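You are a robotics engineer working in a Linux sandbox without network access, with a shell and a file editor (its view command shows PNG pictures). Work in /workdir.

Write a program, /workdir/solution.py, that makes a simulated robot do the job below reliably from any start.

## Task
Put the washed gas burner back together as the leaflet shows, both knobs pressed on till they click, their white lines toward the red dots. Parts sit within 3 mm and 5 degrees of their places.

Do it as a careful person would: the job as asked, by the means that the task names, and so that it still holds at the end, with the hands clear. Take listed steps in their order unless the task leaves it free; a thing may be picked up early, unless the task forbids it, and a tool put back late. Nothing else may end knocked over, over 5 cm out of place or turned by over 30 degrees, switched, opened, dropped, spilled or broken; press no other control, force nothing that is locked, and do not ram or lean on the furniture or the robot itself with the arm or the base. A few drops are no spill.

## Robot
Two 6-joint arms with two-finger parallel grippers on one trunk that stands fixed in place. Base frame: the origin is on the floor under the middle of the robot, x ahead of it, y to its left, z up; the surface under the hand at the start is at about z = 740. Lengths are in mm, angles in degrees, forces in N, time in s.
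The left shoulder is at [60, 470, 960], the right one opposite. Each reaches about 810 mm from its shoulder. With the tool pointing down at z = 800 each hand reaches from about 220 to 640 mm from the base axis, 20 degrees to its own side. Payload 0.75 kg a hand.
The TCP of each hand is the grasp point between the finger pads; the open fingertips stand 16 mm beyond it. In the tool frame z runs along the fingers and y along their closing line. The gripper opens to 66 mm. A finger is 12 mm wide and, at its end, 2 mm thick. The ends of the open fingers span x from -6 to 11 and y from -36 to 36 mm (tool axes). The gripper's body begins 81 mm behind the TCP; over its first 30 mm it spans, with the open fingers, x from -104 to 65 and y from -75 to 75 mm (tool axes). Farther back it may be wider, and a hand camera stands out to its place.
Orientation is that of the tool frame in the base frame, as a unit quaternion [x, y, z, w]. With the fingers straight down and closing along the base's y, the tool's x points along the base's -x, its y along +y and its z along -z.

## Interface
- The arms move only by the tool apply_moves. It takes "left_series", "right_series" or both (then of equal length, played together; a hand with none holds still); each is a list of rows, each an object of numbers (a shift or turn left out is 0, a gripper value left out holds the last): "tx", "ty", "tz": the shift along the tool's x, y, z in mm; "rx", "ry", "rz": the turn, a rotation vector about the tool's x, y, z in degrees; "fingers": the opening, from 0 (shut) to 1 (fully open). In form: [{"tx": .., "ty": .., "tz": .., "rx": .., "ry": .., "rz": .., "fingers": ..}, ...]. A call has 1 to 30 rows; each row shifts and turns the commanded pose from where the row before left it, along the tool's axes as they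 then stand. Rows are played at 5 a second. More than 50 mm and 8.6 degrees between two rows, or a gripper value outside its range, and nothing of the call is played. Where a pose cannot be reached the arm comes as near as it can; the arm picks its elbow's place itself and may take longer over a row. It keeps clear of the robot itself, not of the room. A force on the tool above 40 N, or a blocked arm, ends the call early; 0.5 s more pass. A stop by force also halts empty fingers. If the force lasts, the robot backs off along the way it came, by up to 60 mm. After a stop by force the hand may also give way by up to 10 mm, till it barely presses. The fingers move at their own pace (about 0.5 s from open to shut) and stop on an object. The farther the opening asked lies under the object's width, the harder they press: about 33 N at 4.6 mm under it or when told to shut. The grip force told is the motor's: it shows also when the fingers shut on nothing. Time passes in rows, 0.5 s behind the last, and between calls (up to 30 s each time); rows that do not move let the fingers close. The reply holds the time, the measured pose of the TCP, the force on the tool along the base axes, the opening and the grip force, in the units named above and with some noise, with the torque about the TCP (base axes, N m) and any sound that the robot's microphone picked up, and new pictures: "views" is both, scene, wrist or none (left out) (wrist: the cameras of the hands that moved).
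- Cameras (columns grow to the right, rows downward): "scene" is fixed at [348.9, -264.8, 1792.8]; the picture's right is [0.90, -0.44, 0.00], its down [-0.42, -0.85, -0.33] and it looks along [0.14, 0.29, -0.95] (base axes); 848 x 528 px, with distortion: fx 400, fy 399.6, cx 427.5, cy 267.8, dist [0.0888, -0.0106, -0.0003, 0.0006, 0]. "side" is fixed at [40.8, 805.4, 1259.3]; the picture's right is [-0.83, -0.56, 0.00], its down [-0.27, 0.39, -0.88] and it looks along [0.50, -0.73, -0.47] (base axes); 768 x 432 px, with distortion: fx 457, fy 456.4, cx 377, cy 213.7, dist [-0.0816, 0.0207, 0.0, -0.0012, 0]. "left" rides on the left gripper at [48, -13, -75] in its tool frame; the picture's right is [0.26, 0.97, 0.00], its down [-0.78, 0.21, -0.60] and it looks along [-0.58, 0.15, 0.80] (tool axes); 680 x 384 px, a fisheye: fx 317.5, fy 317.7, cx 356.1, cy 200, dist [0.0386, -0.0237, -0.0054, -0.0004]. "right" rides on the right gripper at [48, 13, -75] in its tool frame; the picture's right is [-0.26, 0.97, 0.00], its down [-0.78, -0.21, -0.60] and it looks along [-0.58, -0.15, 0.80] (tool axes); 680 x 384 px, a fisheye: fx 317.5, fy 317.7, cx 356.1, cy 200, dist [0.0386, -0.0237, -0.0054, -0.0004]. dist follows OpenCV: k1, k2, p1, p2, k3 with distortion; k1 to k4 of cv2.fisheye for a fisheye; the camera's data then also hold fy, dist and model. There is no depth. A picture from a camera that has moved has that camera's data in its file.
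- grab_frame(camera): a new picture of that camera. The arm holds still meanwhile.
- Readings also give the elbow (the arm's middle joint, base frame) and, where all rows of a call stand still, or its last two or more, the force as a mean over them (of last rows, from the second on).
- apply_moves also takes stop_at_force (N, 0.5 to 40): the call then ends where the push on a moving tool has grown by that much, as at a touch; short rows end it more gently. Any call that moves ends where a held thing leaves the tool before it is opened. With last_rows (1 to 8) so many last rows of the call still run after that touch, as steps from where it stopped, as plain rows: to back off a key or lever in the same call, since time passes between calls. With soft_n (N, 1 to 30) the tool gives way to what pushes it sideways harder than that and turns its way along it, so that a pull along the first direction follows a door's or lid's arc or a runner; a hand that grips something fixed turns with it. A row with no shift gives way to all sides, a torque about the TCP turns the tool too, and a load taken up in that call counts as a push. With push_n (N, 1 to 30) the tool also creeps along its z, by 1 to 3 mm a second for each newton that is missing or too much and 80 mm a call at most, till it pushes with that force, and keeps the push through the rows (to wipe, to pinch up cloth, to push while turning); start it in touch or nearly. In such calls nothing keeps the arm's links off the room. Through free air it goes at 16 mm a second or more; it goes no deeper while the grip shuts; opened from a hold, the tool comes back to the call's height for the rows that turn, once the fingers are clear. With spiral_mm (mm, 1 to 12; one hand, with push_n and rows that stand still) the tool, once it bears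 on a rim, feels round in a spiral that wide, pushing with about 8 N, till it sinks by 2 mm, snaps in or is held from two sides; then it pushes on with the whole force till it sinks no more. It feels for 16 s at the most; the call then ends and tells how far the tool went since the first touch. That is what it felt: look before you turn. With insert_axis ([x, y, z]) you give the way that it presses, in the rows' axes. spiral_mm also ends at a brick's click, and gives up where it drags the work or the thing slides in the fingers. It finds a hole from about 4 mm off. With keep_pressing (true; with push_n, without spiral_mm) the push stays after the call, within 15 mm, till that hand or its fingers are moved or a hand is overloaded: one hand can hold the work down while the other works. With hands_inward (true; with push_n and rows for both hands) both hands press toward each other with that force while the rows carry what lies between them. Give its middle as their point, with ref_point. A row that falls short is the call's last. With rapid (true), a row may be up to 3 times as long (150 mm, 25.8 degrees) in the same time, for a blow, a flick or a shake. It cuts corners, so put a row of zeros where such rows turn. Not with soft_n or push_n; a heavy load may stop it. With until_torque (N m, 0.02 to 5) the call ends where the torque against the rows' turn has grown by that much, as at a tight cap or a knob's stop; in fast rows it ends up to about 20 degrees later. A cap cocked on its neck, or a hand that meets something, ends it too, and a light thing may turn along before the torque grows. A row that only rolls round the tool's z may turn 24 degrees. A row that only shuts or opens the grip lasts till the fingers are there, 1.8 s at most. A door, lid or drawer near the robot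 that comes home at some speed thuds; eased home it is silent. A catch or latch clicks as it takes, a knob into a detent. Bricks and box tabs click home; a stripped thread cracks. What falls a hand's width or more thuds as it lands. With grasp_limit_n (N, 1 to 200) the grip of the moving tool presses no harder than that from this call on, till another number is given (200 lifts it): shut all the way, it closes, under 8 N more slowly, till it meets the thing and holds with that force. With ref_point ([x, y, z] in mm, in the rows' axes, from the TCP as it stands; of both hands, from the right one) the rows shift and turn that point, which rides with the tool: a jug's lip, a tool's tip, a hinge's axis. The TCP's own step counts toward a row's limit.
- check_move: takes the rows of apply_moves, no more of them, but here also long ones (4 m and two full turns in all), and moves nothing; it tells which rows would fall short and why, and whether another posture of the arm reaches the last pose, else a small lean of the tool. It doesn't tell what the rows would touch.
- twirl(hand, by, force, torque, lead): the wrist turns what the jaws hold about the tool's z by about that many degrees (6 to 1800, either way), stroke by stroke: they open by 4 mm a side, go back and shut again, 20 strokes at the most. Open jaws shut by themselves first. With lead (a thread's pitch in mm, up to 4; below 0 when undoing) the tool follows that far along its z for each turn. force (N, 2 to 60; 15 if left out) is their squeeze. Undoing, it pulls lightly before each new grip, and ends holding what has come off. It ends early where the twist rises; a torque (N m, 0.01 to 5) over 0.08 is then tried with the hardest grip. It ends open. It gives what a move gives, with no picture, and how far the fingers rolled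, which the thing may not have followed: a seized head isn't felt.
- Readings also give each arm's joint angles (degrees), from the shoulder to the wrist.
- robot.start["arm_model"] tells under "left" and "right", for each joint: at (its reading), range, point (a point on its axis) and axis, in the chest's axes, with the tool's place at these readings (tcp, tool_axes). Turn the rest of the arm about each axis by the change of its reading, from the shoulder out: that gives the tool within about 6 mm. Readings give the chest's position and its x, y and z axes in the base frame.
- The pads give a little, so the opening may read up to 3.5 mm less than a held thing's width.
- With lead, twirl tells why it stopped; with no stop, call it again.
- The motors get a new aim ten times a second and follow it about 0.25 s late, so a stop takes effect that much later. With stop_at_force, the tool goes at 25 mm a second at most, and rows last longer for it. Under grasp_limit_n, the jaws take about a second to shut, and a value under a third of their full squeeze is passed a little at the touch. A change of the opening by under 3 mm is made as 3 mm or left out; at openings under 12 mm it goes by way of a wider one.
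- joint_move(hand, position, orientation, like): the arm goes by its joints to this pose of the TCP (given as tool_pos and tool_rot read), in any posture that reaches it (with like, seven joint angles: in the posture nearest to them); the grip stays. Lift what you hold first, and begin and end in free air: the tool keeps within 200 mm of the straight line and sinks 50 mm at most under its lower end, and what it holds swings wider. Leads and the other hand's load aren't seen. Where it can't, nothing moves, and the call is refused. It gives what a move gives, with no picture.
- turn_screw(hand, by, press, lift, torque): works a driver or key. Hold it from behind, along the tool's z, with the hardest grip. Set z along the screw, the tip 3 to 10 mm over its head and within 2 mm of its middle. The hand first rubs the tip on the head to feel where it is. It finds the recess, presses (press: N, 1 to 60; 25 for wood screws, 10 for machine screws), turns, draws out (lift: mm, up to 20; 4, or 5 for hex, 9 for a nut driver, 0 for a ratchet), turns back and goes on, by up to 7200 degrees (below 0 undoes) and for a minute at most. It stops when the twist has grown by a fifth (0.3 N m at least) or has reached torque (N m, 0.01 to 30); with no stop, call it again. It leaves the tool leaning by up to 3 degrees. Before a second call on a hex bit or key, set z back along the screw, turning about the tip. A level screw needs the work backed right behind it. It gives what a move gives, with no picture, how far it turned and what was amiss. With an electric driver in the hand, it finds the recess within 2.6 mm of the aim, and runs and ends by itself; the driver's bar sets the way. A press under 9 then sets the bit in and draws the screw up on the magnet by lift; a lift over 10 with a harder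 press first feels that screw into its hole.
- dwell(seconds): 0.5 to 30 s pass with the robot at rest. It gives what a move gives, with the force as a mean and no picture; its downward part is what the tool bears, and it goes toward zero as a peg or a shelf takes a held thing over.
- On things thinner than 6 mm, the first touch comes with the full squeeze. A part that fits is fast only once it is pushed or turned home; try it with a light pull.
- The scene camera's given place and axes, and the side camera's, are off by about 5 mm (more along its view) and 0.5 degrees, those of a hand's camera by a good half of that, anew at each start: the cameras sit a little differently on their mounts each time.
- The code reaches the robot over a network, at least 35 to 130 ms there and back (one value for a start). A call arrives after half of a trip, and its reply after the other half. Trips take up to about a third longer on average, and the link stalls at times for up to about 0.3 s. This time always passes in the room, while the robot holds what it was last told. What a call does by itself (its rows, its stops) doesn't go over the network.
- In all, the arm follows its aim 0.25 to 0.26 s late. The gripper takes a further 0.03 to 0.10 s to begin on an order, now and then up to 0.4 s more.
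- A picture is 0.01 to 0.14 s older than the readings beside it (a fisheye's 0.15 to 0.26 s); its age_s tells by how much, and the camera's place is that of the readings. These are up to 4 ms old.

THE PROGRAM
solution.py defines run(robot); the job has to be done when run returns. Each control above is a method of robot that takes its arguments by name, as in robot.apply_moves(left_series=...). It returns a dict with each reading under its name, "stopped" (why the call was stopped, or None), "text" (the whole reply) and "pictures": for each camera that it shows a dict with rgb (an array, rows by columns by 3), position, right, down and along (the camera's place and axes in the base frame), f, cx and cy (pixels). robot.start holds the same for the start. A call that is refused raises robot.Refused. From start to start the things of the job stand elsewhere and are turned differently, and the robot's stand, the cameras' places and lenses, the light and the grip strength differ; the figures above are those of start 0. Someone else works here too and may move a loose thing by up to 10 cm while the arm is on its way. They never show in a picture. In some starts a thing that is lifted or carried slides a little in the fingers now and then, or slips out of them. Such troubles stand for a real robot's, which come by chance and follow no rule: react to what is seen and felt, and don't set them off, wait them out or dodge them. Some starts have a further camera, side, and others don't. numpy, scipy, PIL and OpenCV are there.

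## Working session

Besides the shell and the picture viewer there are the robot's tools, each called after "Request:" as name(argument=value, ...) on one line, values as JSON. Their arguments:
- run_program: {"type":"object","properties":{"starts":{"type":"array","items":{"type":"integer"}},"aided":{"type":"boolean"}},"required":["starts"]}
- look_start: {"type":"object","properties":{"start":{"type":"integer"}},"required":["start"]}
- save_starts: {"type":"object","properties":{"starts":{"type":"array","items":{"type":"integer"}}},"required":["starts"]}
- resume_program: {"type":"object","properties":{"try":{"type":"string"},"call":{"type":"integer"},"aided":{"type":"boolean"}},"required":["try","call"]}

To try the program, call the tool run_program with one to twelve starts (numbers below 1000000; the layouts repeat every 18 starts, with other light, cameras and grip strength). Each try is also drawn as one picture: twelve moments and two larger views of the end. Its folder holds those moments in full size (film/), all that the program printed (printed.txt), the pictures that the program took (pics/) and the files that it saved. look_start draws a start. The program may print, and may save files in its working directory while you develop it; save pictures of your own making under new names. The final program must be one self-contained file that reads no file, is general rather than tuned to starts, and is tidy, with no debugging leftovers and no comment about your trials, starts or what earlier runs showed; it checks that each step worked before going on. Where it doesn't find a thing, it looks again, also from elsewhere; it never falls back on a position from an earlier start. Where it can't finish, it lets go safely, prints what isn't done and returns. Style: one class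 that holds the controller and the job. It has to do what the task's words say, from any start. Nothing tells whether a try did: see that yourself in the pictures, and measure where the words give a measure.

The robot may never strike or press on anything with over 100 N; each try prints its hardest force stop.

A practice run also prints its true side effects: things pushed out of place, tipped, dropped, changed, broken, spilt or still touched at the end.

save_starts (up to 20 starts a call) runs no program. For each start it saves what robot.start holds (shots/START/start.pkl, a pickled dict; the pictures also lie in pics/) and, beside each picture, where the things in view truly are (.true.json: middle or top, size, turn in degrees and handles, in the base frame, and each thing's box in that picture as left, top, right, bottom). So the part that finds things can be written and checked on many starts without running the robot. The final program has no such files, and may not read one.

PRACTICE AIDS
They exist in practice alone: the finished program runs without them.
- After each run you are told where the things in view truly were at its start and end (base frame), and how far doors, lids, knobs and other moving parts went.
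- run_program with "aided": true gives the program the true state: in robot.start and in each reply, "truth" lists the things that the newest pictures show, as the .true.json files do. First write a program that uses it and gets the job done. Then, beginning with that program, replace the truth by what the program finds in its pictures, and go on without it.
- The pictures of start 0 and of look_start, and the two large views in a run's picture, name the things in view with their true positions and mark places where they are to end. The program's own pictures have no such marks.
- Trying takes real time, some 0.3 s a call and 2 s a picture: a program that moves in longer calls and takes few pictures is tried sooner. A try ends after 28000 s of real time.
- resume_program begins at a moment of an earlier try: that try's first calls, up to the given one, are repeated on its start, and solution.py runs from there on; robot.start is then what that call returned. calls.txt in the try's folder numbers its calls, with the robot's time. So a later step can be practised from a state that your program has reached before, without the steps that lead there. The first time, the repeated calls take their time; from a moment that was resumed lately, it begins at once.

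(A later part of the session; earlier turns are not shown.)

View /workdir/runs/015_start9/film.png

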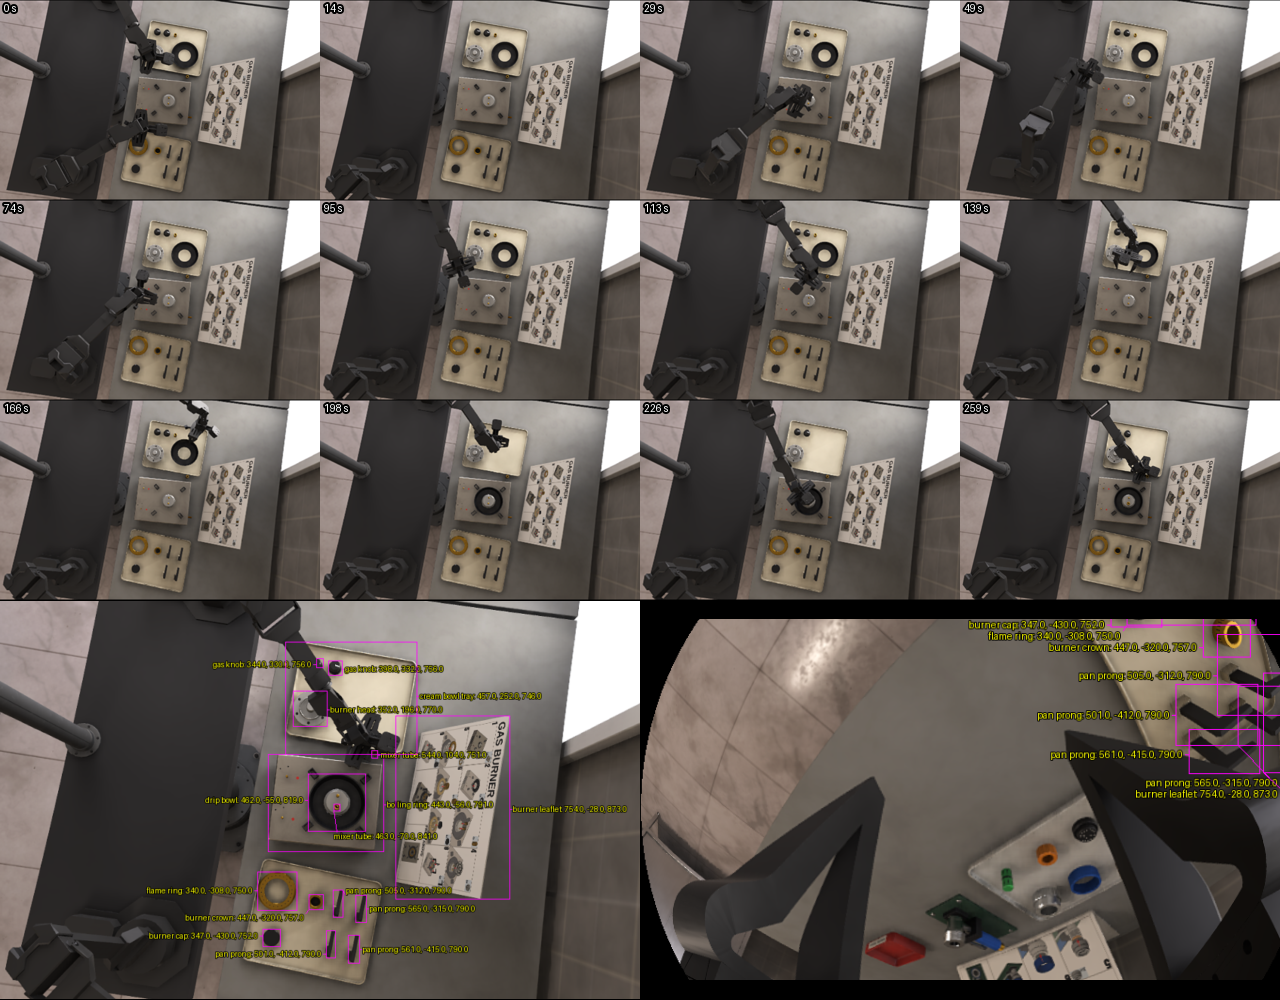

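```bash
cd /workdir; wc -l src/*; ls dev
```

```text
  168 src/a_geometry.py
  170 src/b_shapes.py
  303 src/c_vision.py
  722 src/d_job.py
    2 src/e_run.py
 1365 total
_x.py
base.pkl
base2.pkl
basepar.pkl
build.py
common.py
errmodel.py
errmodel2.py
fitbase.py
fitparts.py
fric.py
lib.py
moved.py
n
replay.py
resume.py
stiff.py
t1.py
t2.py
t_cal.py
t_h.py
t_l.py
t_lag.py
t_lag2.py
t_lag3.py
t_plan.py
t_scan.py
tail.py
trace.py
vis.py
x
x1.py
x2.py
x3.py
xlib.py
```

```bash
cd /workdir; cat src/a_geometry.py
```

```text
"""Puts the washed gas burner back together in the order of its leaflet.

Lengths are in mm and angles in degrees. A pose is a 4 x 4 matrix, a twist is a shift followed by
a rotation vector, and the covariance of a pose is that of a twist in the thing's own axes.
Things are found and measured by laying the outlines of their shapes on the edges in a picture.
"""
from itertools import product
from types import SimpleNamespace as Record

import cv2
import numpy as np
from scipy.spatial import cKDTree
from scipy.spatial.transform import Rotation

# ------------------------------------------------------------------------------------------ poses


def shift(*xyz):
    xyz = np.asarray(xyz[0] if len(xyz) == 1 else xyz, float)
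    pose = np.tile(np.eye(4), xyz.shape[:-1] + (1, 1))
    pose[..., :3, 3] = xyz
    return pose


def turn(axis, degrees):
    angle = np.radians(degrees)
    i, j = {'x': (1, 2), 'y': (2, 0), 'z': (0, 1)}[axis]
    pose = np.tile(np.eye(4), np.shape(angle) + (1, 1))
    pose[..., i, i] = pose[..., j, j] = np.cos(angle)
    pose[..., j, i], pose[..., i, j] = np.sin(angle), -np.sin(angle)
    return pose


def twist(vector):
    vector = np.asarray(vector, float)
    pose = shift(vector[..., :3])
    pose[..., :3, :3] = Rotation.from_rotvec(vector[..., 3:], degrees=True).as_matrix()
    return pose


def untwist(pose):
    spin = Rotation.from_matrix(pose[..., :3, :3]).as_rotvec(degrees=True)
    return np.concatenate([pose[..., :3, 3], spin], -1)


def between(first, second):
    """The second pose in the axes of the first."""
    return np.linalg.inv(first) @ second


def apply(pose, points):
    """Points (n x 3) carried by one pose or by each of many."""
    return points @ np.swapaxes(pose[..., :3, :3], -1, -2) + pose[..., None, :3, 3]


def spread(sigmas, frame=np.eye(4)):
    """Covariance of a pose that is uncertain along and about the axes of a frame given in it."""
    carry = untwist(frame @ twist(1e-4 * np.diag(sigmas)) @ np.linalg.inv(frame)) / 1e-4
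    return carry.T @ carry


def unit(vectors):
    return vectors / (np.linalg.norm(vectors, axis=-1, keepdims=True) + 1e-12)


def ramp(value, low, high):
    return np.clip((value - low) / (high - low), 0, 1)


def tilt(pose):
    return np.degrees(np.arccos(np.clip(pose[..., 2, 2], -1, 1)))


def heading(pose):
    return np.degrees(np.arctan2(pose[1, 0] - pose[0, 1], pose[0, 0] + pose[1, 1]))


def pointing(yaw, lean):
    """A tool that points down, its camera at the rear, leaning forward along that yaw."""
    return turn('z', yaw) @ turn('y', 180 - np.asarray(lean, float))


# ------------------------------------------------------------------------------------------- arms

SHOULDERS = {'left': np.array([60., 470, 960]), 'right': np.array([60., -470, 960])}
JOINT_SIGNS = {'left': np.array([-1, 1, 1, -1, 1, -1]), 'right': np.ones(6)}
UPPER_ARM, ELBOW_OFFSET, FOREARM, HAND_LENGTH = 300, 59.55, 300, 199.8
LOWEST_JOINTS = np.array([-120, -70, 23, -150, 8, -168])
HIGHEST_JOINTS = np.array([120, 66, 155, 150, 122, 168])
JOINT_PLAY = np.array([0.15, 0.75, 0.35, 0.08, 0.15, 0.08])   # lag by friction, to either side

# The hand in the tool's axes. A finger's sections are z, x from, x to, y from and y to (outward
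# from half the opening); the boxes of the body are x from, x to, half of y, z from and z to.
FINGER = np.array([(-84, -36, 29, 8, 28), (-57, -28, 25, 6.5, 27), (-49, -24.6, 26.8, 6, 27),
                   (-44, -23, 25.4, 5.6, 27), (-41, -22, 22, 5.4, 27), (-40, -21.6, 21, 5.3, 21.6),
                   (16.2, -2.5, 8.1, 0, 2)])
HAND_BODY = np.array([(-35, 32, 75, -112, -74), (40, 64, 26, -100, -60),
                      (-104, -35, 26, -130, -82), (-42, 42, 40, -240, -110)])
PAD = shift(3, 0, 9)   # the place on the fingers that is laid against a part


def forward(hand, joints):
    q = np.moveaxis(joints, -1, 0)
    return (shift(SHOULDERS[hand]) @ turn('z', q[0]) @ turn('y', q[1])
            @ shift(ELBOW_OFFSET, 0, UPPER_ARM) @ turn('y', q[2]) @ shift(0, 0, FOREARM)
            @ turn('z', q[3]) @ turn('y', q[4]) @ turn('z', q[5]) @ shift(0, 0, HAND_LENGTH))


def backward(hand, tool):
    """Joint angles for tool poses; beyond reach the elbow comes out straight."""
    wrist = tool[..., :3, 3] - HAND_LENGTH * tool[..., :3, 2] - SHOULDERS[hand]
    x, y, z = np.moveaxis(wrist, -1, 0)
    upper, bend = np.hypot(UPPER_ARM, ELBOW_OFFSET), np.arctan2(ELBOW_OFFSET, UPPER_ARM)
    span = np.clip(np.linalg.norm(wrist, axis=-1), 50, upper + FOREARM - 1e-6)
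    rise = np.arccos((upper ** 2 + span ** 2 - FOREARM ** 2) / (2 * upper * span))
    fold = np.arccos((span ** 2 - upper ** 2 - FOREARM ** 2) / (2 * upper * FOREARM))
    arm = np.degrees([np.arctan2(y, x), np.arctan2(np.hypot(x, y), z) - rise - bend, fold + bend])
    rest = between(turn('z', arm[0]) @ turn('y', arm[1] + arm[2]), tool)
    return np.stack([*arm, np.degrees(np.arctan2(rest[..., 1, 2], rest[..., 0, 2])), tilt(rest),
                     np.degrees(np.arctan2(rest[..., 2, 1], -rest[..., 2, 0]))], -1)


def jacobian(hand, joints, point=np.zeros(3)):
    """How a point that rides with the tool moves with each joint, in mm a degree."""
    moved = apply(forward(hand, joints + 1e-3 * np.vstack([np.zeros(6), np.eye(6)])), point[None])
    return (moved[1:, 0] - moved[0]).T / 1e-3


def strain(joints):
    """How awkward a posture is; infinite where the arm cannot take it."""
    margin = np.minimum(joints - LOWEST_JOINTS, HIGHEST_JOINTS - joints)
    cost = (ramp(margin, 14, 0) ** 2).sum(-1) + 2 * ramp(joints[..., 2], 70, 30) ** 2
    cost += (joints[..., 3] / 90) ** 2 + 2 * ramp(joints[..., 4], 28, 8) ** 2
    cost += 0.3 * (joints[..., 5] / 150) ** 2
    return np.where(margin.min(-1) > 0, cost, np.inf)


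def clearance(tools, points, inner, outer, load=None):
    """The least gap between the points and the hand at each tool pose.

    The fingers count at all openings from inner to outer. A load is the pose of a held part in
    the tool's axes and the two corners of the box that it fills.
    """
    centres = tools[:, :3, 3]
    near = np.all((points > centres.min(0) - 170) & (points < centres.max(0) + 170), 1)
    local = apply(np.linalg.inv(tools), np.vstack([points[near], (0, 0, -1e4)])).astype(np.float32)
    x, y, z = local[..., 0], np.abs(local[..., 1]), local[..., 2]
    x0, x1, _, y1 = (np.interp(z, FINGER[:, 0], column) for column in FINGER.T[1:])
    gap = np.maximum.reduce([x0 - x, x - x1, inner / 2 - y, y - y1 - outer / 2,
                             z - FINGER[-1, 0], FINGER[0, 0] - z])
    for x0, x1, half, z0, z1 in HAND_BODY:
        gap = np.minimum(gap, np.maximum.reduce([x0 - x, x - x1, y - half, z0 - z, z - z1]))
    if load is not None:
        pose, low, high = load
        own = apply(np.linalg.inv(pose), local)
        gap = np.minimum(gap, np.maximum(low - own, own - high).max(-1))
    return gap.min(1)


def hand_corners(opening):
    """The corners of the hand in the tool's axes, those of the fingertips last."""
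    body = [(x, side * half, z) for x0, x1, half, z0, z1 in HAND_BODY
            for x, side, z in product((x0, x1), (1, -1), (z0, z1))]
    fingers = [(x, side * (opening / 2 + y1), z) for z, x0, x1, _, y1 in FINGER
               for x, side in product((x0, x1), (1, -1))]
    return np.array(body + fingers)
```

```bash
cd /workdir; cat src/b_shapes.py
```

```text
# ----------------------------------------------------------------------------------------- shapes


def solid(rings, look, closed=False):
    """A mesh of quads through a stack of rings of points; look names its colour, if it counts."""
    count, size, _ = rings.shape
    i, j = np.mgrid[:count if closed else count - 1, :size]
    up, on = (i + 1) % count * size, (j + 1) % size
    quads = np.stack([i * size + j, i * size + on, up + on, up + j], -1).reshape(-1, 4)
    points = rings.reshape(-1, 3)
    corners = points[quads]
    normals = unit(np.cross(corners[:, 2] - corners[:, 0], corners[:, 3] - corners[:, 1]))
    faces = {(a, b): face for face, quad in enumerate(quads.tolist())
             for a, b in zip(quad, quad[1:] + quad[:1])}
    edges = [(a, b, face, faces[b, a]) for (a, b), face in faces.items()
             if a < b and (b, a) in faces]
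    return Record(points=points, quads=quads, normals=normals, edges=np.array(edges), look=look)


def lathe(profile, look, at=(0, 0, 0), sides=32, hollow=False):
    """A round solid; its profile (radius, height) runs outward, up and inward again."""
    if not hollow:
        profile = [(1e-3, profile[0][1]), *profile, (1e-3, profile[-1][1])]
    radius, height = np.array(profile, float).T[..., None]
    angle = np.arange(sides) * 2 * np.pi / sides
    radius = radius * (1 + (np.pi / sides) ** 2 / 3)
    rings = np.stack([radius * np.cos(angle), radius * np.sin(angle), height + 0 * angle], -1)
    return solid(rings + at, look, hollow)


def slab(sections, half, look, pose=np.eye(4)):
    """A plate in the x-z plane; each section is a left and a right corner (x, z), bottom first."""
    rings = np.array([[(a, -half, b), (c, -half, d), (c, half, d), (a, half, b)]
                      for a, b, c, d in sections], float)
    ends = [ring.mean(0) + 1e-3 * (ring - ring.mean(0)) for ring in rings[[0, -1]]]
    return solid(apply(pose, np.array([ends[0], *rings, ends[1]])), look)


def box(x0, x1, half, z0, z1, look, pose=np.eye(4)):
    return slab([(x0, z0, x1, z0), (x0, z1, x1, z1)], half, look, pose)


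def dot(radius, at, look):
    return lathe([(radius, 0.1), (radius, 0.12)], look, at, 16)


def cloud(shape, spacing=6):
    """Points spread over the faces of a shape."""
    patches = []
    for mesh in shape:
        for a, b, c, d in mesh.points[mesh.quads]:
            u, v = (np.linspace(0, 1, int(max(map(np.linalg.norm, sides)) / spacing * 1.5) + 2)
                    for sides in ((b - a, c - d), (d - a, c - b)))
            low, high = a + u[:, None] * (b - a), d + u[:, None] * (c - d)
            patches.append((low + v[:, None, None] * (high - low)).reshape(-1, 3))
    points = np.vstack(patches)
    points = points[np.argsort(-points[:, 2] - 0.1 * np.hypot(*points.T[:2]))]
    return points[np.unique(np.round(points / spacing), axis=0, return_index=True)[1]]


def hand_points(opening):
    """Points spread over the hand, in the tool's axes."""
    z, x0, x1, y0, y1 = FINGER.T + opening / 2 * np.array([0, 0, 0, 1, 1])[:, None]
    rings = np.array([(x0, y0, z), (x1, y0, z), (x1, y1, z), (x0, y1, z)]).transpose(2, 0, 1)
    finger = cloud([solid(rings, None)], 8)
    return np.vstack([finger, finger * (1, -1, 1), cloud([box(*row, None) for row in HAND_BODY], 22)])


def holds(width, room, contact, leans, yaws=(0,), toll=0.0):
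    """Ways to hold a part, one for each lean and yaw about a contact frame in the part's axes.

    The room is left beside the part as the fingers come; the toll counts against fitting it so.
    """
    return [Record(width=width, opening=width + 2 * room, toll=toll,
                   tool=contact @ pointing(yaw, lean) @ np.linalg.inv(PAD))
            for yaw in yaws for lean in leans]


def kind(name, shape, ways, entry, spins=range(0, 360, 15), keyed=False, marks=None, turns=(0,)):
    """A kind of part.

    Its grasps are tool poses in its axes: a row for each way to hold it, a column for each spin
    about its axis. The entry is how far above its seat it can first touch, and a keyed part has
    to sit at one heading. The marks are what is scanned for, at each of the turns.
    """
    points, spins = cloud(shape, 4), turn('z', np.array(spins))
    for way in ways:
        x, y, z = (apply(np.linalg.inv(way.tool), points) - PAD[:3, 3]).T
        way.approach = max(32, 20 - z[(np.abs(x) < 20) & (np.abs(y) < way.opening / 2 + 9)].min())
    return Record(name=name, shape=shape, points=cloud(shape), skin=cKDTree(points),
                  low=points.min(0), high=points.max(0), holds=ways, spins=spins,
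                  grasps=np.array([spins @ way.tool for way in ways]), entry=entry, keyed=keyed,
                  marks=marks or shape, turns=turns)


TABLE = 740.0          # heights in the robot's frame
TRAY_FLOOR = 744.0
PLATE = 810.0

# The base's axes start in the middle of the burner, on the plate; x leads away from the knobs.
SOCKETS = [turn('z', angle) @ shift(98, 0, 0) for angle in (315, 225, 45, 135)]
NOZZLES = [shift(0, y, 20.2) for y in (-15, 15)]
SPINDLES = [shift(-138, y, 0) for y in (-55, 55)]
BASE_BODY = [box(-170, 110, 115, -62, 0, None)]
BASE = [lathe([(35, 0), (35, 13.7), (32, 14), (32, 20.2)], None),
        *(box(-13.25, 13.25, 7.8, 0, 17.35, 'dark', at) for at in SOCKETS),
        *(lathe([(3.7, 0), (3.7, 10.7), (3.1, 11.3)], 'brass', at[:3, 3], 16) for at in NOZZLES),
        *(lathe([(2.85, 0), (2.85, 13.1), (2.25, 13.7)], 'brass', at[:3, 3], 16)
          for at in SPINDLES),
        *(dot(3.7, at[:3, 3] + (28, 0, 0), 'red') for at in SPINDLES),
        *(dot(1.7, (at @ turn('z', angle) @ shift(28.1, 0, 0))[:3, 3], 'dark')
          for at in SPINDLES for angle in (90, 135))]
GAS_INLET = [box(110, 135, 9, -50, -30, None, shift(0, -70, 0))]
HOLDER = [box(-14, 14, 8.5, 0, 18.5, None)]
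TRAY = [box(-165, 165, 135, 0, 12, 'cream')]
TRAY_RIM = [*(box(x - 3, x + 3, 135, 11, 13, None) for x in (-162, 162)),
            *(box(-165, 165, 3, 11, 13, None, shift(0, y, 0)) for y in (-132, 132))]
LEAFLET = [box(0, 2, 212, 0, 300, 'white', turn('y', 29.5))]
ROBOT_STAND = [box(175, 190, 590, 780, 848, None)]

LEANS = (-50, -35, -20, -10, 0, 10, 20, 28, 35, 42, 48, 54)
FLAT_LEANS = (-110, -90, -75, -62, 62, 75, 90, 110)
EDGE_LEANS = (-56, -50, -44, -38, 44, 50, 56)
UPWARD_LEANS = (-150, -120, 120, 150, 180)

BOWL = kind('drip bowl',
            [lathe([(35.5, 0), (62.7, 0), (75, 15.6), (75, 17), (73, 17), (61.7, 2.4),
                    (35.5, 2.4)], 'dark', sides=48, hollow=True)],
            holds(2, 4.5, shift(0, 70.2, 11.5) @ turn('x', -28), (-15, 0, 15), (0, 180)),
            entry=20.2)
TUBE = kind('mixer tube',
            [lathe([(7.2, 0), (7.9, 0.7), (7.9, 21.3), (7.2, 22), (5.5, 22), (4.2, 20.5)], 'brass',
                   sides=24), dot(4.2, (0, 0, 20.5), 'dark')],
            holds(15.8, 6, shift(0, 0, 15.5), LEANS) + holds(15.8, 4, shift(0, 0, 19), LEANS, toll=3),
            entry=11.3)
HEAD_DOTS = [dot(3.7, turn('z', angle)[:3, 0] * 41.3 + (0, 0, 35.3), 'dark')
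             for angle in range(0, 360, 60)]
HEAD = kind('burner head',
            [lathe([(32.8, 0), (32.8, 34.7), (50, 34.7), (50, 35.3), (33, 35.3), (33, 40), (32, 41),
                    (30, 41), (29, 40), (29, 35.3), (12.1, 35.3), (12.1, 52.1), (11.2, 53)],
                   'steel', sides=40), *HEAD_DOTS],
            holds(24.2, 6, shift(0, 0, 49), LEANS), entry=30, marks=HEAD_DOTS, turns=range(0, 60, 6))
RING = kind('flame ring',
            [lathe([(33.3, 0), (51, 0), (51, 7.7), (46.9, 12.5), (33.3, 12.5)], 'brass', sides=48,
                   hollow=True)],
            holds(17.7, 5, shift(0, 42.15, 11), LEANS, (0, 180)), entry=6)
CROWN = kind('burner crown', [lathe([(19, 0), (19, 25.2), (18.2, 26)], 'brass')],
             holds(38, 5, shift(0, 0, 20), LEANS), entry=17.7)
CAP = kind('burner cap',
           [lathe([(11.2, 0), (11.2, 7.9), (20.5, 7.9), (22, 9.4), (22, 14.3), (20.3, 16)],
                  'dark')],
           holds(44, 6, shift(0, 0, 13), LEANS), entry=8)
PRONG = kind('pan prong',
             [slab([(-10, 0, 10, 0), (-10, 73.4, 10, 73.4), (-10, 73.41, 10, 87.8),
                    (-10, 73.42, 4.6, 93), (-10.01, 73.43, -10, 92.2), (-56, 80.7, -56, 89.6)],
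                   4.35, 'dark')],
             [*holds(8.7, 8, shift(0, 0, 42), LEANS + FLAT_LEANS, (180,)),
              *holds(8.7, 8, shift(0, 0, 42), LEANS + FLAT_LEANS, toll=3),
              *holds(8.7, 8, shift(0, 0, 62), LEANS + FLAT_LEANS, (180,), toll=3),
              *holds(8.7, 8, shift(-1, 0, 81), LEANS + FLAT_LEANS, (0, 180), toll=7),
              *holds(8.7, 8, shift(-38, 0, 85), LEANS + FLAT_LEANS, (0, 180), toll=np.inf),
              *holds(8.7, 8, shift(0, 0, 10), UPWARD_LEANS, (0, 180), toll=np.inf),
              *holds(20, 7, shift(0, 0, 40), EDGE_LEANS + FLAT_LEANS, (90, 270), toll=1),
              *holds(20, 7, shift(0, 0, 33), (38, *EDGE_LEANS, *FLAT_LEANS), (90, 270), toll=2),
              *holds(20, 7, shift(0, 0, 58), FLAT_LEANS, (90, 270), toll=4)],
             entry=17.4, spins=(0,), keyed=True, turns=range(-102, -77, 6))
KNOB = kind('knob',
            [lathe([(19, 0), (19, 3.9), (15.5, 4.9), (15, 21.1), (13.6, 24)], 'dark'),
             box(0.2, 13.6, 1.6, 24, 24.15, 'white')],
            holds(30.5, 6, shift(0, 0, 14), LEANS), entry=13.7, keyed=True, turns=range(0, 360, 20))
```

```bash
cd /workdir; cat src/c_vision.py
```

```text
# ----------------------------------------------------------------------------------------- vision


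def camera_pose(shot):
    pose = shift(shot['position'])
    left, _, right = np.linalg.svd(np.array([shot['right'], shot['down'], shot['along']]).T)
    pose[:3, :3] = left @ right
    return pose


def develop(shot, pose):
    """A picture ready for measuring, with its colours balanced and the camera's pose."""
    rgb = shot['rgb'].astype(np.float32)
    plain = rgb[(rgb.min(2) > 25) & (rgb.max(2) < 245)][::7]
    rgb /= np.median(plain / plain.mean(1, keepdims=True), 0)
    rgb = cv2.GaussianBlur(rgb, (0, 0), 0.6)
    free = np.zeros(rgb.shape[:2], np.uint8)
    free[4:-4, 4:-4] = 1
    fisheye = shot.get('model') == 'fisheye'
    if fisheye:
        rows, columns = np.indices(free.shape)
        free[np.hypot(columns - shot['cx'], rows - shot['cy']) > shot['f']] = 0
    return Record(rgb=rgb, tones=tones(rgb), free=free, pose=pose, fisheye=fisheye,
                  focal=np.array([shot['f'], shot.get('fy', shot['f'])]),
                  centre=np.array([shot['cx'], shot['cy']]),
                  bend=[float(k) for k in shot.get('dist', np.zeros(5))])


def tones(rgb):
    """For each look, a measure that is high on things of that look."""
    red, green, blue = np.moveaxis(rgb, -1, 0)
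    total = np.maximum(red + green + blue, 0) + 45
    brass = 3 * (0.6 * red + 0.4 * green - blue) / total
    dark = -np.log(total + 30) - np.minimum(brass, 0.35)
    cream = 3 * np.minimum(brass, 0.4)
    return dict(dark=dark, white=-dark, brass=brass, cream=cream, steel=-cream,
                red=4 * (red - green) / total)


def project(picture, points):
    """The pixels of points that are given in the camera's axes."""
    x, y, z = np.moveaxis(points, -1, 0)
    k = picture.bend
    if picture.fisheye:
        radius = np.sqrt(x * x + y * y) + 1e-9
        angle = np.arctan2(radius, z)
        s = angle * angle
        scale = angle * (1 + s * (k[0] + s * (k[1] + s * (k[2] + s * k[3])))) / radius
        u, v = x * scale, y * scale
    else:
        z = np.maximum(z, 1)
        x, y = x / z, y / z
        s = np.minimum(x * x + y * y, 2.5)
        scale = 1 + s * (k[0] + s * (k[1] + s * k[4]))
        u = x * scale + 2 * k[2] * x * y + k[3] * (s + 2 * x * x)
        v = y * scale + 2 * k[3] * x * y + k[2] * (s + 2 * y * y)
    return np.stack([u, v], -1) * picture.focal + picture.centre


def pixel(image, uv):
    column, row = np.moveaxis((uv + 0.5).astype(np.int32), -1, 0)
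    return image[np.clip(row, 0, image.shape[0] - 1), np.clip(column, 0, image.shape[1] - 1)]


def mask_fingers(picture, mount, opening):
    """Takes what the fingers cover out of a hand's picture."""
    covered = np.zeros_like(picture.free)
    levels = np.union1d(FINGER[:, 0], np.arange(-70, 16, 14))
    sections = np.array([np.interp(levels, FINGER[:, 0], column) for column in FINGER.T]).T
    for side, k, part in product((1, -1), range(len(levels) - 1), range(4)):
        corners = [(x, side * (opening / 2 + y0 + (y1 - y0) * share / 4), z)
                   for z, x0, x1, y0, y1 in sections[k:k + 2]
                   for x, share in product((x0, x1), (part, part + 1))]
        uv = project(picture, apply(np.linalg.inv(mount), np.array(corners)))
        cv2.fillConvexPoly(covered, cv2.convexHull(np.round(uv).astype(np.int32)), 1)
    picture.free[cv2.dilate(covered, np.ones((7, 7), np.uint8)) > 0] = 0


def hides(mesh, eye, points, slack=0.0):
    """Which of the points the mesh hides from the eye."""
    corners, rays = mesh.points - eye, points - eye
    middle = corners.mean(0)
    radius = np.linalg.norm(corners - middle, axis=1).max()
    near = np.linalg.norm(np.cross(unit(rays), middle), axis=1) < radius
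    if near.any():
        depth = np.sum(mesh.normals * corners[mesh.quads[:, 0]], 1)
        quads, rays = corners[mesh.quads[depth < 0]], rays[near]
        walls = np.cross(quads, np.roll(quads, -1, 1))
        hit = rays @ mesh.normals[depth < 0].T < depth[depth < 0] - slack
        for k in range(4):
            hit &= rays @ walls[:, k].T <= 0
        near[near] = hit.any(1)
    return near


def outline(picture, shape, pose, spacing=3.0, others=()):
    """Points on the outline of a shape at a pose, with the way outward at each of them.

    The others are pairs of a shape and its pose. Points that they hide are left out, and so are
    those that have something of the same look behind them.
    """
    eye, step = between(pose, picture.pose)[:3, 3], spacing / picture.focal[0]
    found = []
    for index, mesh in enumerate(shape):
        if mesh.look:
            front = np.sum(mesh.normals * (eye - mesh.points[mesh.quads[:, 0]]), 1) > 0
            edges = mesh.edges[front[mesh.edges[:, 2]] != front[mesh.edges[:, 3]]]
            a, b = mesh.points[np.where(front[edges[:, 2:3]], edges[:, :2], edges[:, 1::-1]).T]
            lengths = np.linalg.norm(unit(a - eye) - unit(b - eye), axis=1)
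            ends = np.cumsum(lengths)
            along = np.arange(step / 2, lengths.sum(), step)
            k = np.minimum(np.searchsorted(ends, along), len(ends) - 1)
            points = b[k] + (a - b)[k] * ((ends[k] - along) / lengths[k])[:, None]
            found.append((points, unit(np.cross((b - a)[k], eye - points)), np.full(len(k), index)))
    points, outward, meshes = map(np.concatenate, zip(*found))
    looks = np.array([str(mesh.look) for mesh in shape])[meshes]
    grain = np.linalg.norm(points - eye, axis=1)[:, None] / picture.focal[0]
    keep = np.ones(len(points), bool)
    for things, at, margins in [(shape, pose, (1.2,)), *((*other, (1.2, 5)) for other in others)]:
        into = between(at, pose)
        own_eye = apply(into, eye[None])[0]
        for mesh, margin in product(things, margins):
            alike = (looks == mesh.look)[:, None]
            if margin < 2 or alike.any():
                rays = apply(into, points + outward * grain * margin) - own_eye
                keep &= ~hides(mesh, own_eye, own_eye + rays * np.where(alike, 3, 1), 0.3)
    return Record(points=points[keep], outward=outward[keep], meshes=meshes[keep],
                  looks=looks[keep])


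def subset(samples, keep):
    return Record(**{name: values[keep] for name, values in vars(samples).items()})


def contrast(picture, samples, poses, probe):
    """How each outline point stands out at each of many poses, from -1 to 1; NaN where unseen."""
    views = between(picture.pose, poses)
    inner, outer = (project(picture, apply(views, samples.points + way * samples.outward))
                    for way in (-probe, probe))
    result = np.zeros(inner.shape[:2], np.float32)
    for look in set(samples.looks):
        own, tone = samples.looks == look, picture.tones[look]
        result[:, own] = pixel(tone, inner[:, own]) - pixel(tone, outer[:, own])
    seen = pixel(picture.free, inner) & pixel(picture.free, outer)
    return np.where(seen, np.clip(result / 0.35, -1, 1), np.nan)


def agreement(contrasts):
    """The mean contrast of an outline, lowered where much of it is unseen."""
    seen = np.isfinite(contrasts).sum(1)
    return np.nansum(contrasts, 1) / (0.7 * seen + 0.3 * contrasts.shape[1] + 1e-9)


def nearest_edges(picture, uv, normals, looks, reach):
    """How far along each normal the fitting edge lies, in pixels, and how strong it is."""
    offsets = np.arange(-reach - 3, reach + 3.01, 0.25)
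    lines = (uv[:, None] + normals[:, None] * offsets[:, None]).astype(np.float32)
    across = (normals[:, None, ::-1] * (0.8, -0.8)).astype(np.float32)
    rgb = sum(cv2.remap(picture.rgb, lines + k * across, None, cv2.INTER_CUBIC)
              for k in (-1, 0, 1)) / 3
    tone, offsets = tones(rgb), offsets[10:-10]

    def at(values, k):
        return values[:, 10 + k:values.shape[1] - 10 + k]

    def drop(look):
        return at(tone[look], -5) - at(tone[look], 5)

    slope = np.linalg.norm(at(rgb, -3) - at(rgb, 3), axis=2)
    slope /= 0.577 * rgb.sum(2).mean(1, keepdims=True) + 25
    behind, inside = at(tone['brass'], 7), np.maximum(at(tone['brass'], -5), at(tone['brass'], -10))
    gates = dict(dark=0.25 + 0.75 * ramp(drop('dark'), -0.03, 0.08),
                 brass=ramp(behind, 0.65, 0.35) * (0.3 + 0.7 * ramp(inside - behind, 0, 0.2)),
                 red=ramp(drop('red'), 0, 0.16), white=ramp(drop('white'), 0, 0.2),
                 cream=0.5 + 0.5 * ramp(drop('cream'), -0.06, 0.18),
                 steel=0.5 + 0.5 * ramp(drop('steel'), -0.06, 0.18))
    gate = sum(values * (looks == look)[:, None] for look, values in gates.items())
    merit = np.sqrt(np.minimum(slope, 0.35)) * gate * np.exp(-0.5 * (offsets / reach) ** 2)
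    merit = merit[:, 1:-1] * (slope[:, 1:-1] >= slope[:, :-2]) * (slope[:, 1:-1] > slope[:, 2:])
    i, j = np.arange(len(uv)), merit.argmax(1) + 1
    before, peak, after = slope[i, j - 1], slope[i, j], slope[i, j + 1]
    fine = np.clip(0.5 * (before - after) / (before - 2 * peak + after - 1e-9), -1, 1)
    return offsets[j] + 0.25 * fine, peak * gate[i, j] * (merit.max(1) > 0)


def flow(picture, pose, points):
    """The pixels of a thing's points, and how they move with each component of a twist."""
    poses = between(picture.pose, pose) @ twist(1e-2 * np.vstack([np.zeros(6), np.eye(6)]))
    uv = project(picture, apply(poses, points))
    return uv[0], np.moveaxis(uv[1:] - uv[0], 0, -1) / 1e-2


def fit(picture, shape, expected, cov, start=None, others=(), reaches=(5, 3, 2, 1.5)):
    """The pose that best agrees both with the picture and with what was expected.

    The quality is the share of the visible outline that lies on an edge.
    """
    pose, prior = expected if start is None else start, np.linalg.inv(cov)
    for reach in reaches:
        samples = outline(picture, shape, pose, others=others)
        uv, motion = flow(picture, pose, samples.points)
        keep = pixel(picture.free, uv) > 0
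        if keep.sum() < 8:
            return Record(pose=expected, cov=cov, quality=0.0, count=0)
        samples, uv, motion = subset(samples, keep), uv[keep], motion[keep]
        sight = samples.points - between(pose, picture.pose)[:3, 3]
        tangents = unit((motion[..., :3] @ np.cross(sight, samples.outward)[..., None])[..., 0])
        normals = tangents[:, ::-1] * (1, -1)
        rates = (normals[:, None] @ motion)[:, 0]
        way = np.sign(np.sum(rates[:, :3] * samples.outward, 1))[:, None]
        normals, rates = normals * way, rates * way
        offsets, strength = nearest_edges(picture, uv, normals, samples.looks, reach)
        step, away = np.zeros(6), untwist(between(expected, pose))
        for _ in range(6):
            misses = offsets - rates @ step
            weights = ramp(strength, 0.03, 0.15) / (1 + (misses / (0.3 * reach)) ** 2) ** 2
            info = rates.T @ (rates * weights[:, None])
            step = np.linalg.solve(info + prior, rates.T @ (weights * offsets) - prior @ away)
        pose = pose @ twist(step)
    misses = offsets - rates @ step
    good = (np.abs(misses) < 1) & (strength > 0.05)
    return Record(pose=pose, cov=np.linalg.inv(info + prior), quality=good.mean(), count=len(good),
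                  info=info, pull=rates.T @ (weights * misses), uv=uv + normals * (rates @ step)[:, None], good=good)


def match_marks(picture, shape, expected, cov, start, others=()):
    """Moves a pose so that each separate mark of the shape lands on its match nearby."""
    pose, prior = start, np.linalg.inv(cov)
    for span in (14, 7):
        samples = outline(picture, shape, pose, 2, others)
        uv, motion = flow(picture, pose, samples.points)
        normals = 1.5 * unit((motion[..., :3] @ samples.outward[..., None])[..., 0])
        moves = np.array(list(product(range(-span, span + 1), repeat=2)))
        marks = []
        for mesh in set(samples.meshes):
            own = (samples.meshes == mesh) & (pixel(picture.free, uv) > 0)
            if own.sum() >= 8 and np.linalg.norm(normals[own].mean(0)) < 0.5:
                tone, moved = picture.tones[shape[mesh].look], uv[own] + moves[:, None]
                steps = pixel(tone, moved - normals[own]) - pixel(tone, moved + normals[own])
                merit = np.clip(steps, -0.3, 0.3).mean(1)
                if merit.max() > 0.08:
                    marks.append(np.r_[samples.points[own].mean(0), moves[merit.argmax()]])
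        if len(marks) < 2:
            break
        centres, moves = np.hsplit(np.array(marks), [3])
        seen = flow(picture, pose, centres)[0] + moves
        for scale in (10, 8, 6, 4, 3, 2, 2):
            uv, motion = flow(picture, pose, centres)
            rates = motion.reshape(-1, 6)
            weights = np.repeat(1 / (1 + np.sum((seen - uv) ** 2, 1) / scale ** 2), 2)
            pull = rates.T @ (weights * (seen - uv).ravel()) - prior @ untwist(between(expected, pose))
            pose = pose @ twist(np.linalg.solve(rates.T @ (rates * weights[:, None]) + prior, pull))
    return pose


def scan(picture, shape, stances, centre, extent, step, count=4):
    """The best places for a shape within a rectangle, as pairs of agreement and pose.

    A stance is the shape's pose at x = y = 0, which gives its height and how it is turned.
    """
    axes = (np.arange(c - e, c + e + 1, step) for c, e in zip(centre, extent))
    spots = np.stack(np.meshgrid(*axes, [stances[0][2, 3]]), -1).reshape(-1, 3)
    uv = project(picture, apply(np.linalg.inv(picture.pose), spots))
    spots = spots[np.all((uv > -30) & (uv < np.array(picture.free.shape[::-1]) + 30), 1)]
    cells = np.round(unit(spots - picture.pose[:3, 3]) / 0.2) @ (1, 100, 0)
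    size = np.ptp(np.vstack([mesh.points for mesh in shape]), axis=0).max()
    found = []
    for cell, stance in product(np.unique(cells), stances):
        poses = shift(spots[cells == cell] * (1, 1, 0)) @ stance
        middle = shift(*spots[cells == cell].mean(0)[:2], 0) @ stance
        grain = np.linalg.norm((middle - picture.pose)[:3, 3]) / picture.focal[0]
        samples = outline(picture, shape, middle, max(1.5, size / grain / 80))
        probe = max(0.8 * step, 1.2 * grain)
        for used, kept in ((11, max(40, len(poses) // 12)), (90, 12)):
            some = subset(samples, np.s_[::len(samples.points) // used + 1])
            merit = agreement(contrast(picture, some, poses, probe))
            best = np.argsort(-merit)[:kept]
            poses = poses[best]
        found += zip(merit[best], poses)
    places = []
    for merit, pose in sorted(found, key=lambda place: -place[0])[:400]:
        if all(np.linalg.norm((pose - other)[:2, 3]) > 0.4 * size for _, other in places):
            places.append((merit, pose))
    return places[:count]




def hunt(picture, shape, expected, cov, others=(), tries=3):
    """Like fit, for a thing that may be far off: starts from the best of many poses drawn by cov."""
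    random = np.random.default_rng(0)
    draws = random.multivariate_normal(np.zeros(6), cov, 3000)
    samples = outline(picture, shape, expected, 2, others)
    samples = subset(samples, np.s_[::len(samples.points) // 150 + 1])
    size = np.ptp(shape[0].points, axis=0).max()
    for share, kept in ((0.35, 60), (0.15, 60), (0, tries)):
        merit = agreement(contrast(picture, samples, expected @ twist(draws), 0.5 + share * size / 8))
        draws = draws[np.argsort(-merit)[:kept]]
        if share:
            draws = np.repeat(draws, 25, 0) + share * random.multivariate_normal(np.zeros(6), cov, 25 * kept)
    results = [fit(picture, shape, expected, cov, start, others)
               for start in [expected, *(expected @ twist(draws))]]
    return max(results, key=lambda result: result.quality * result.count ** 0.25)
```

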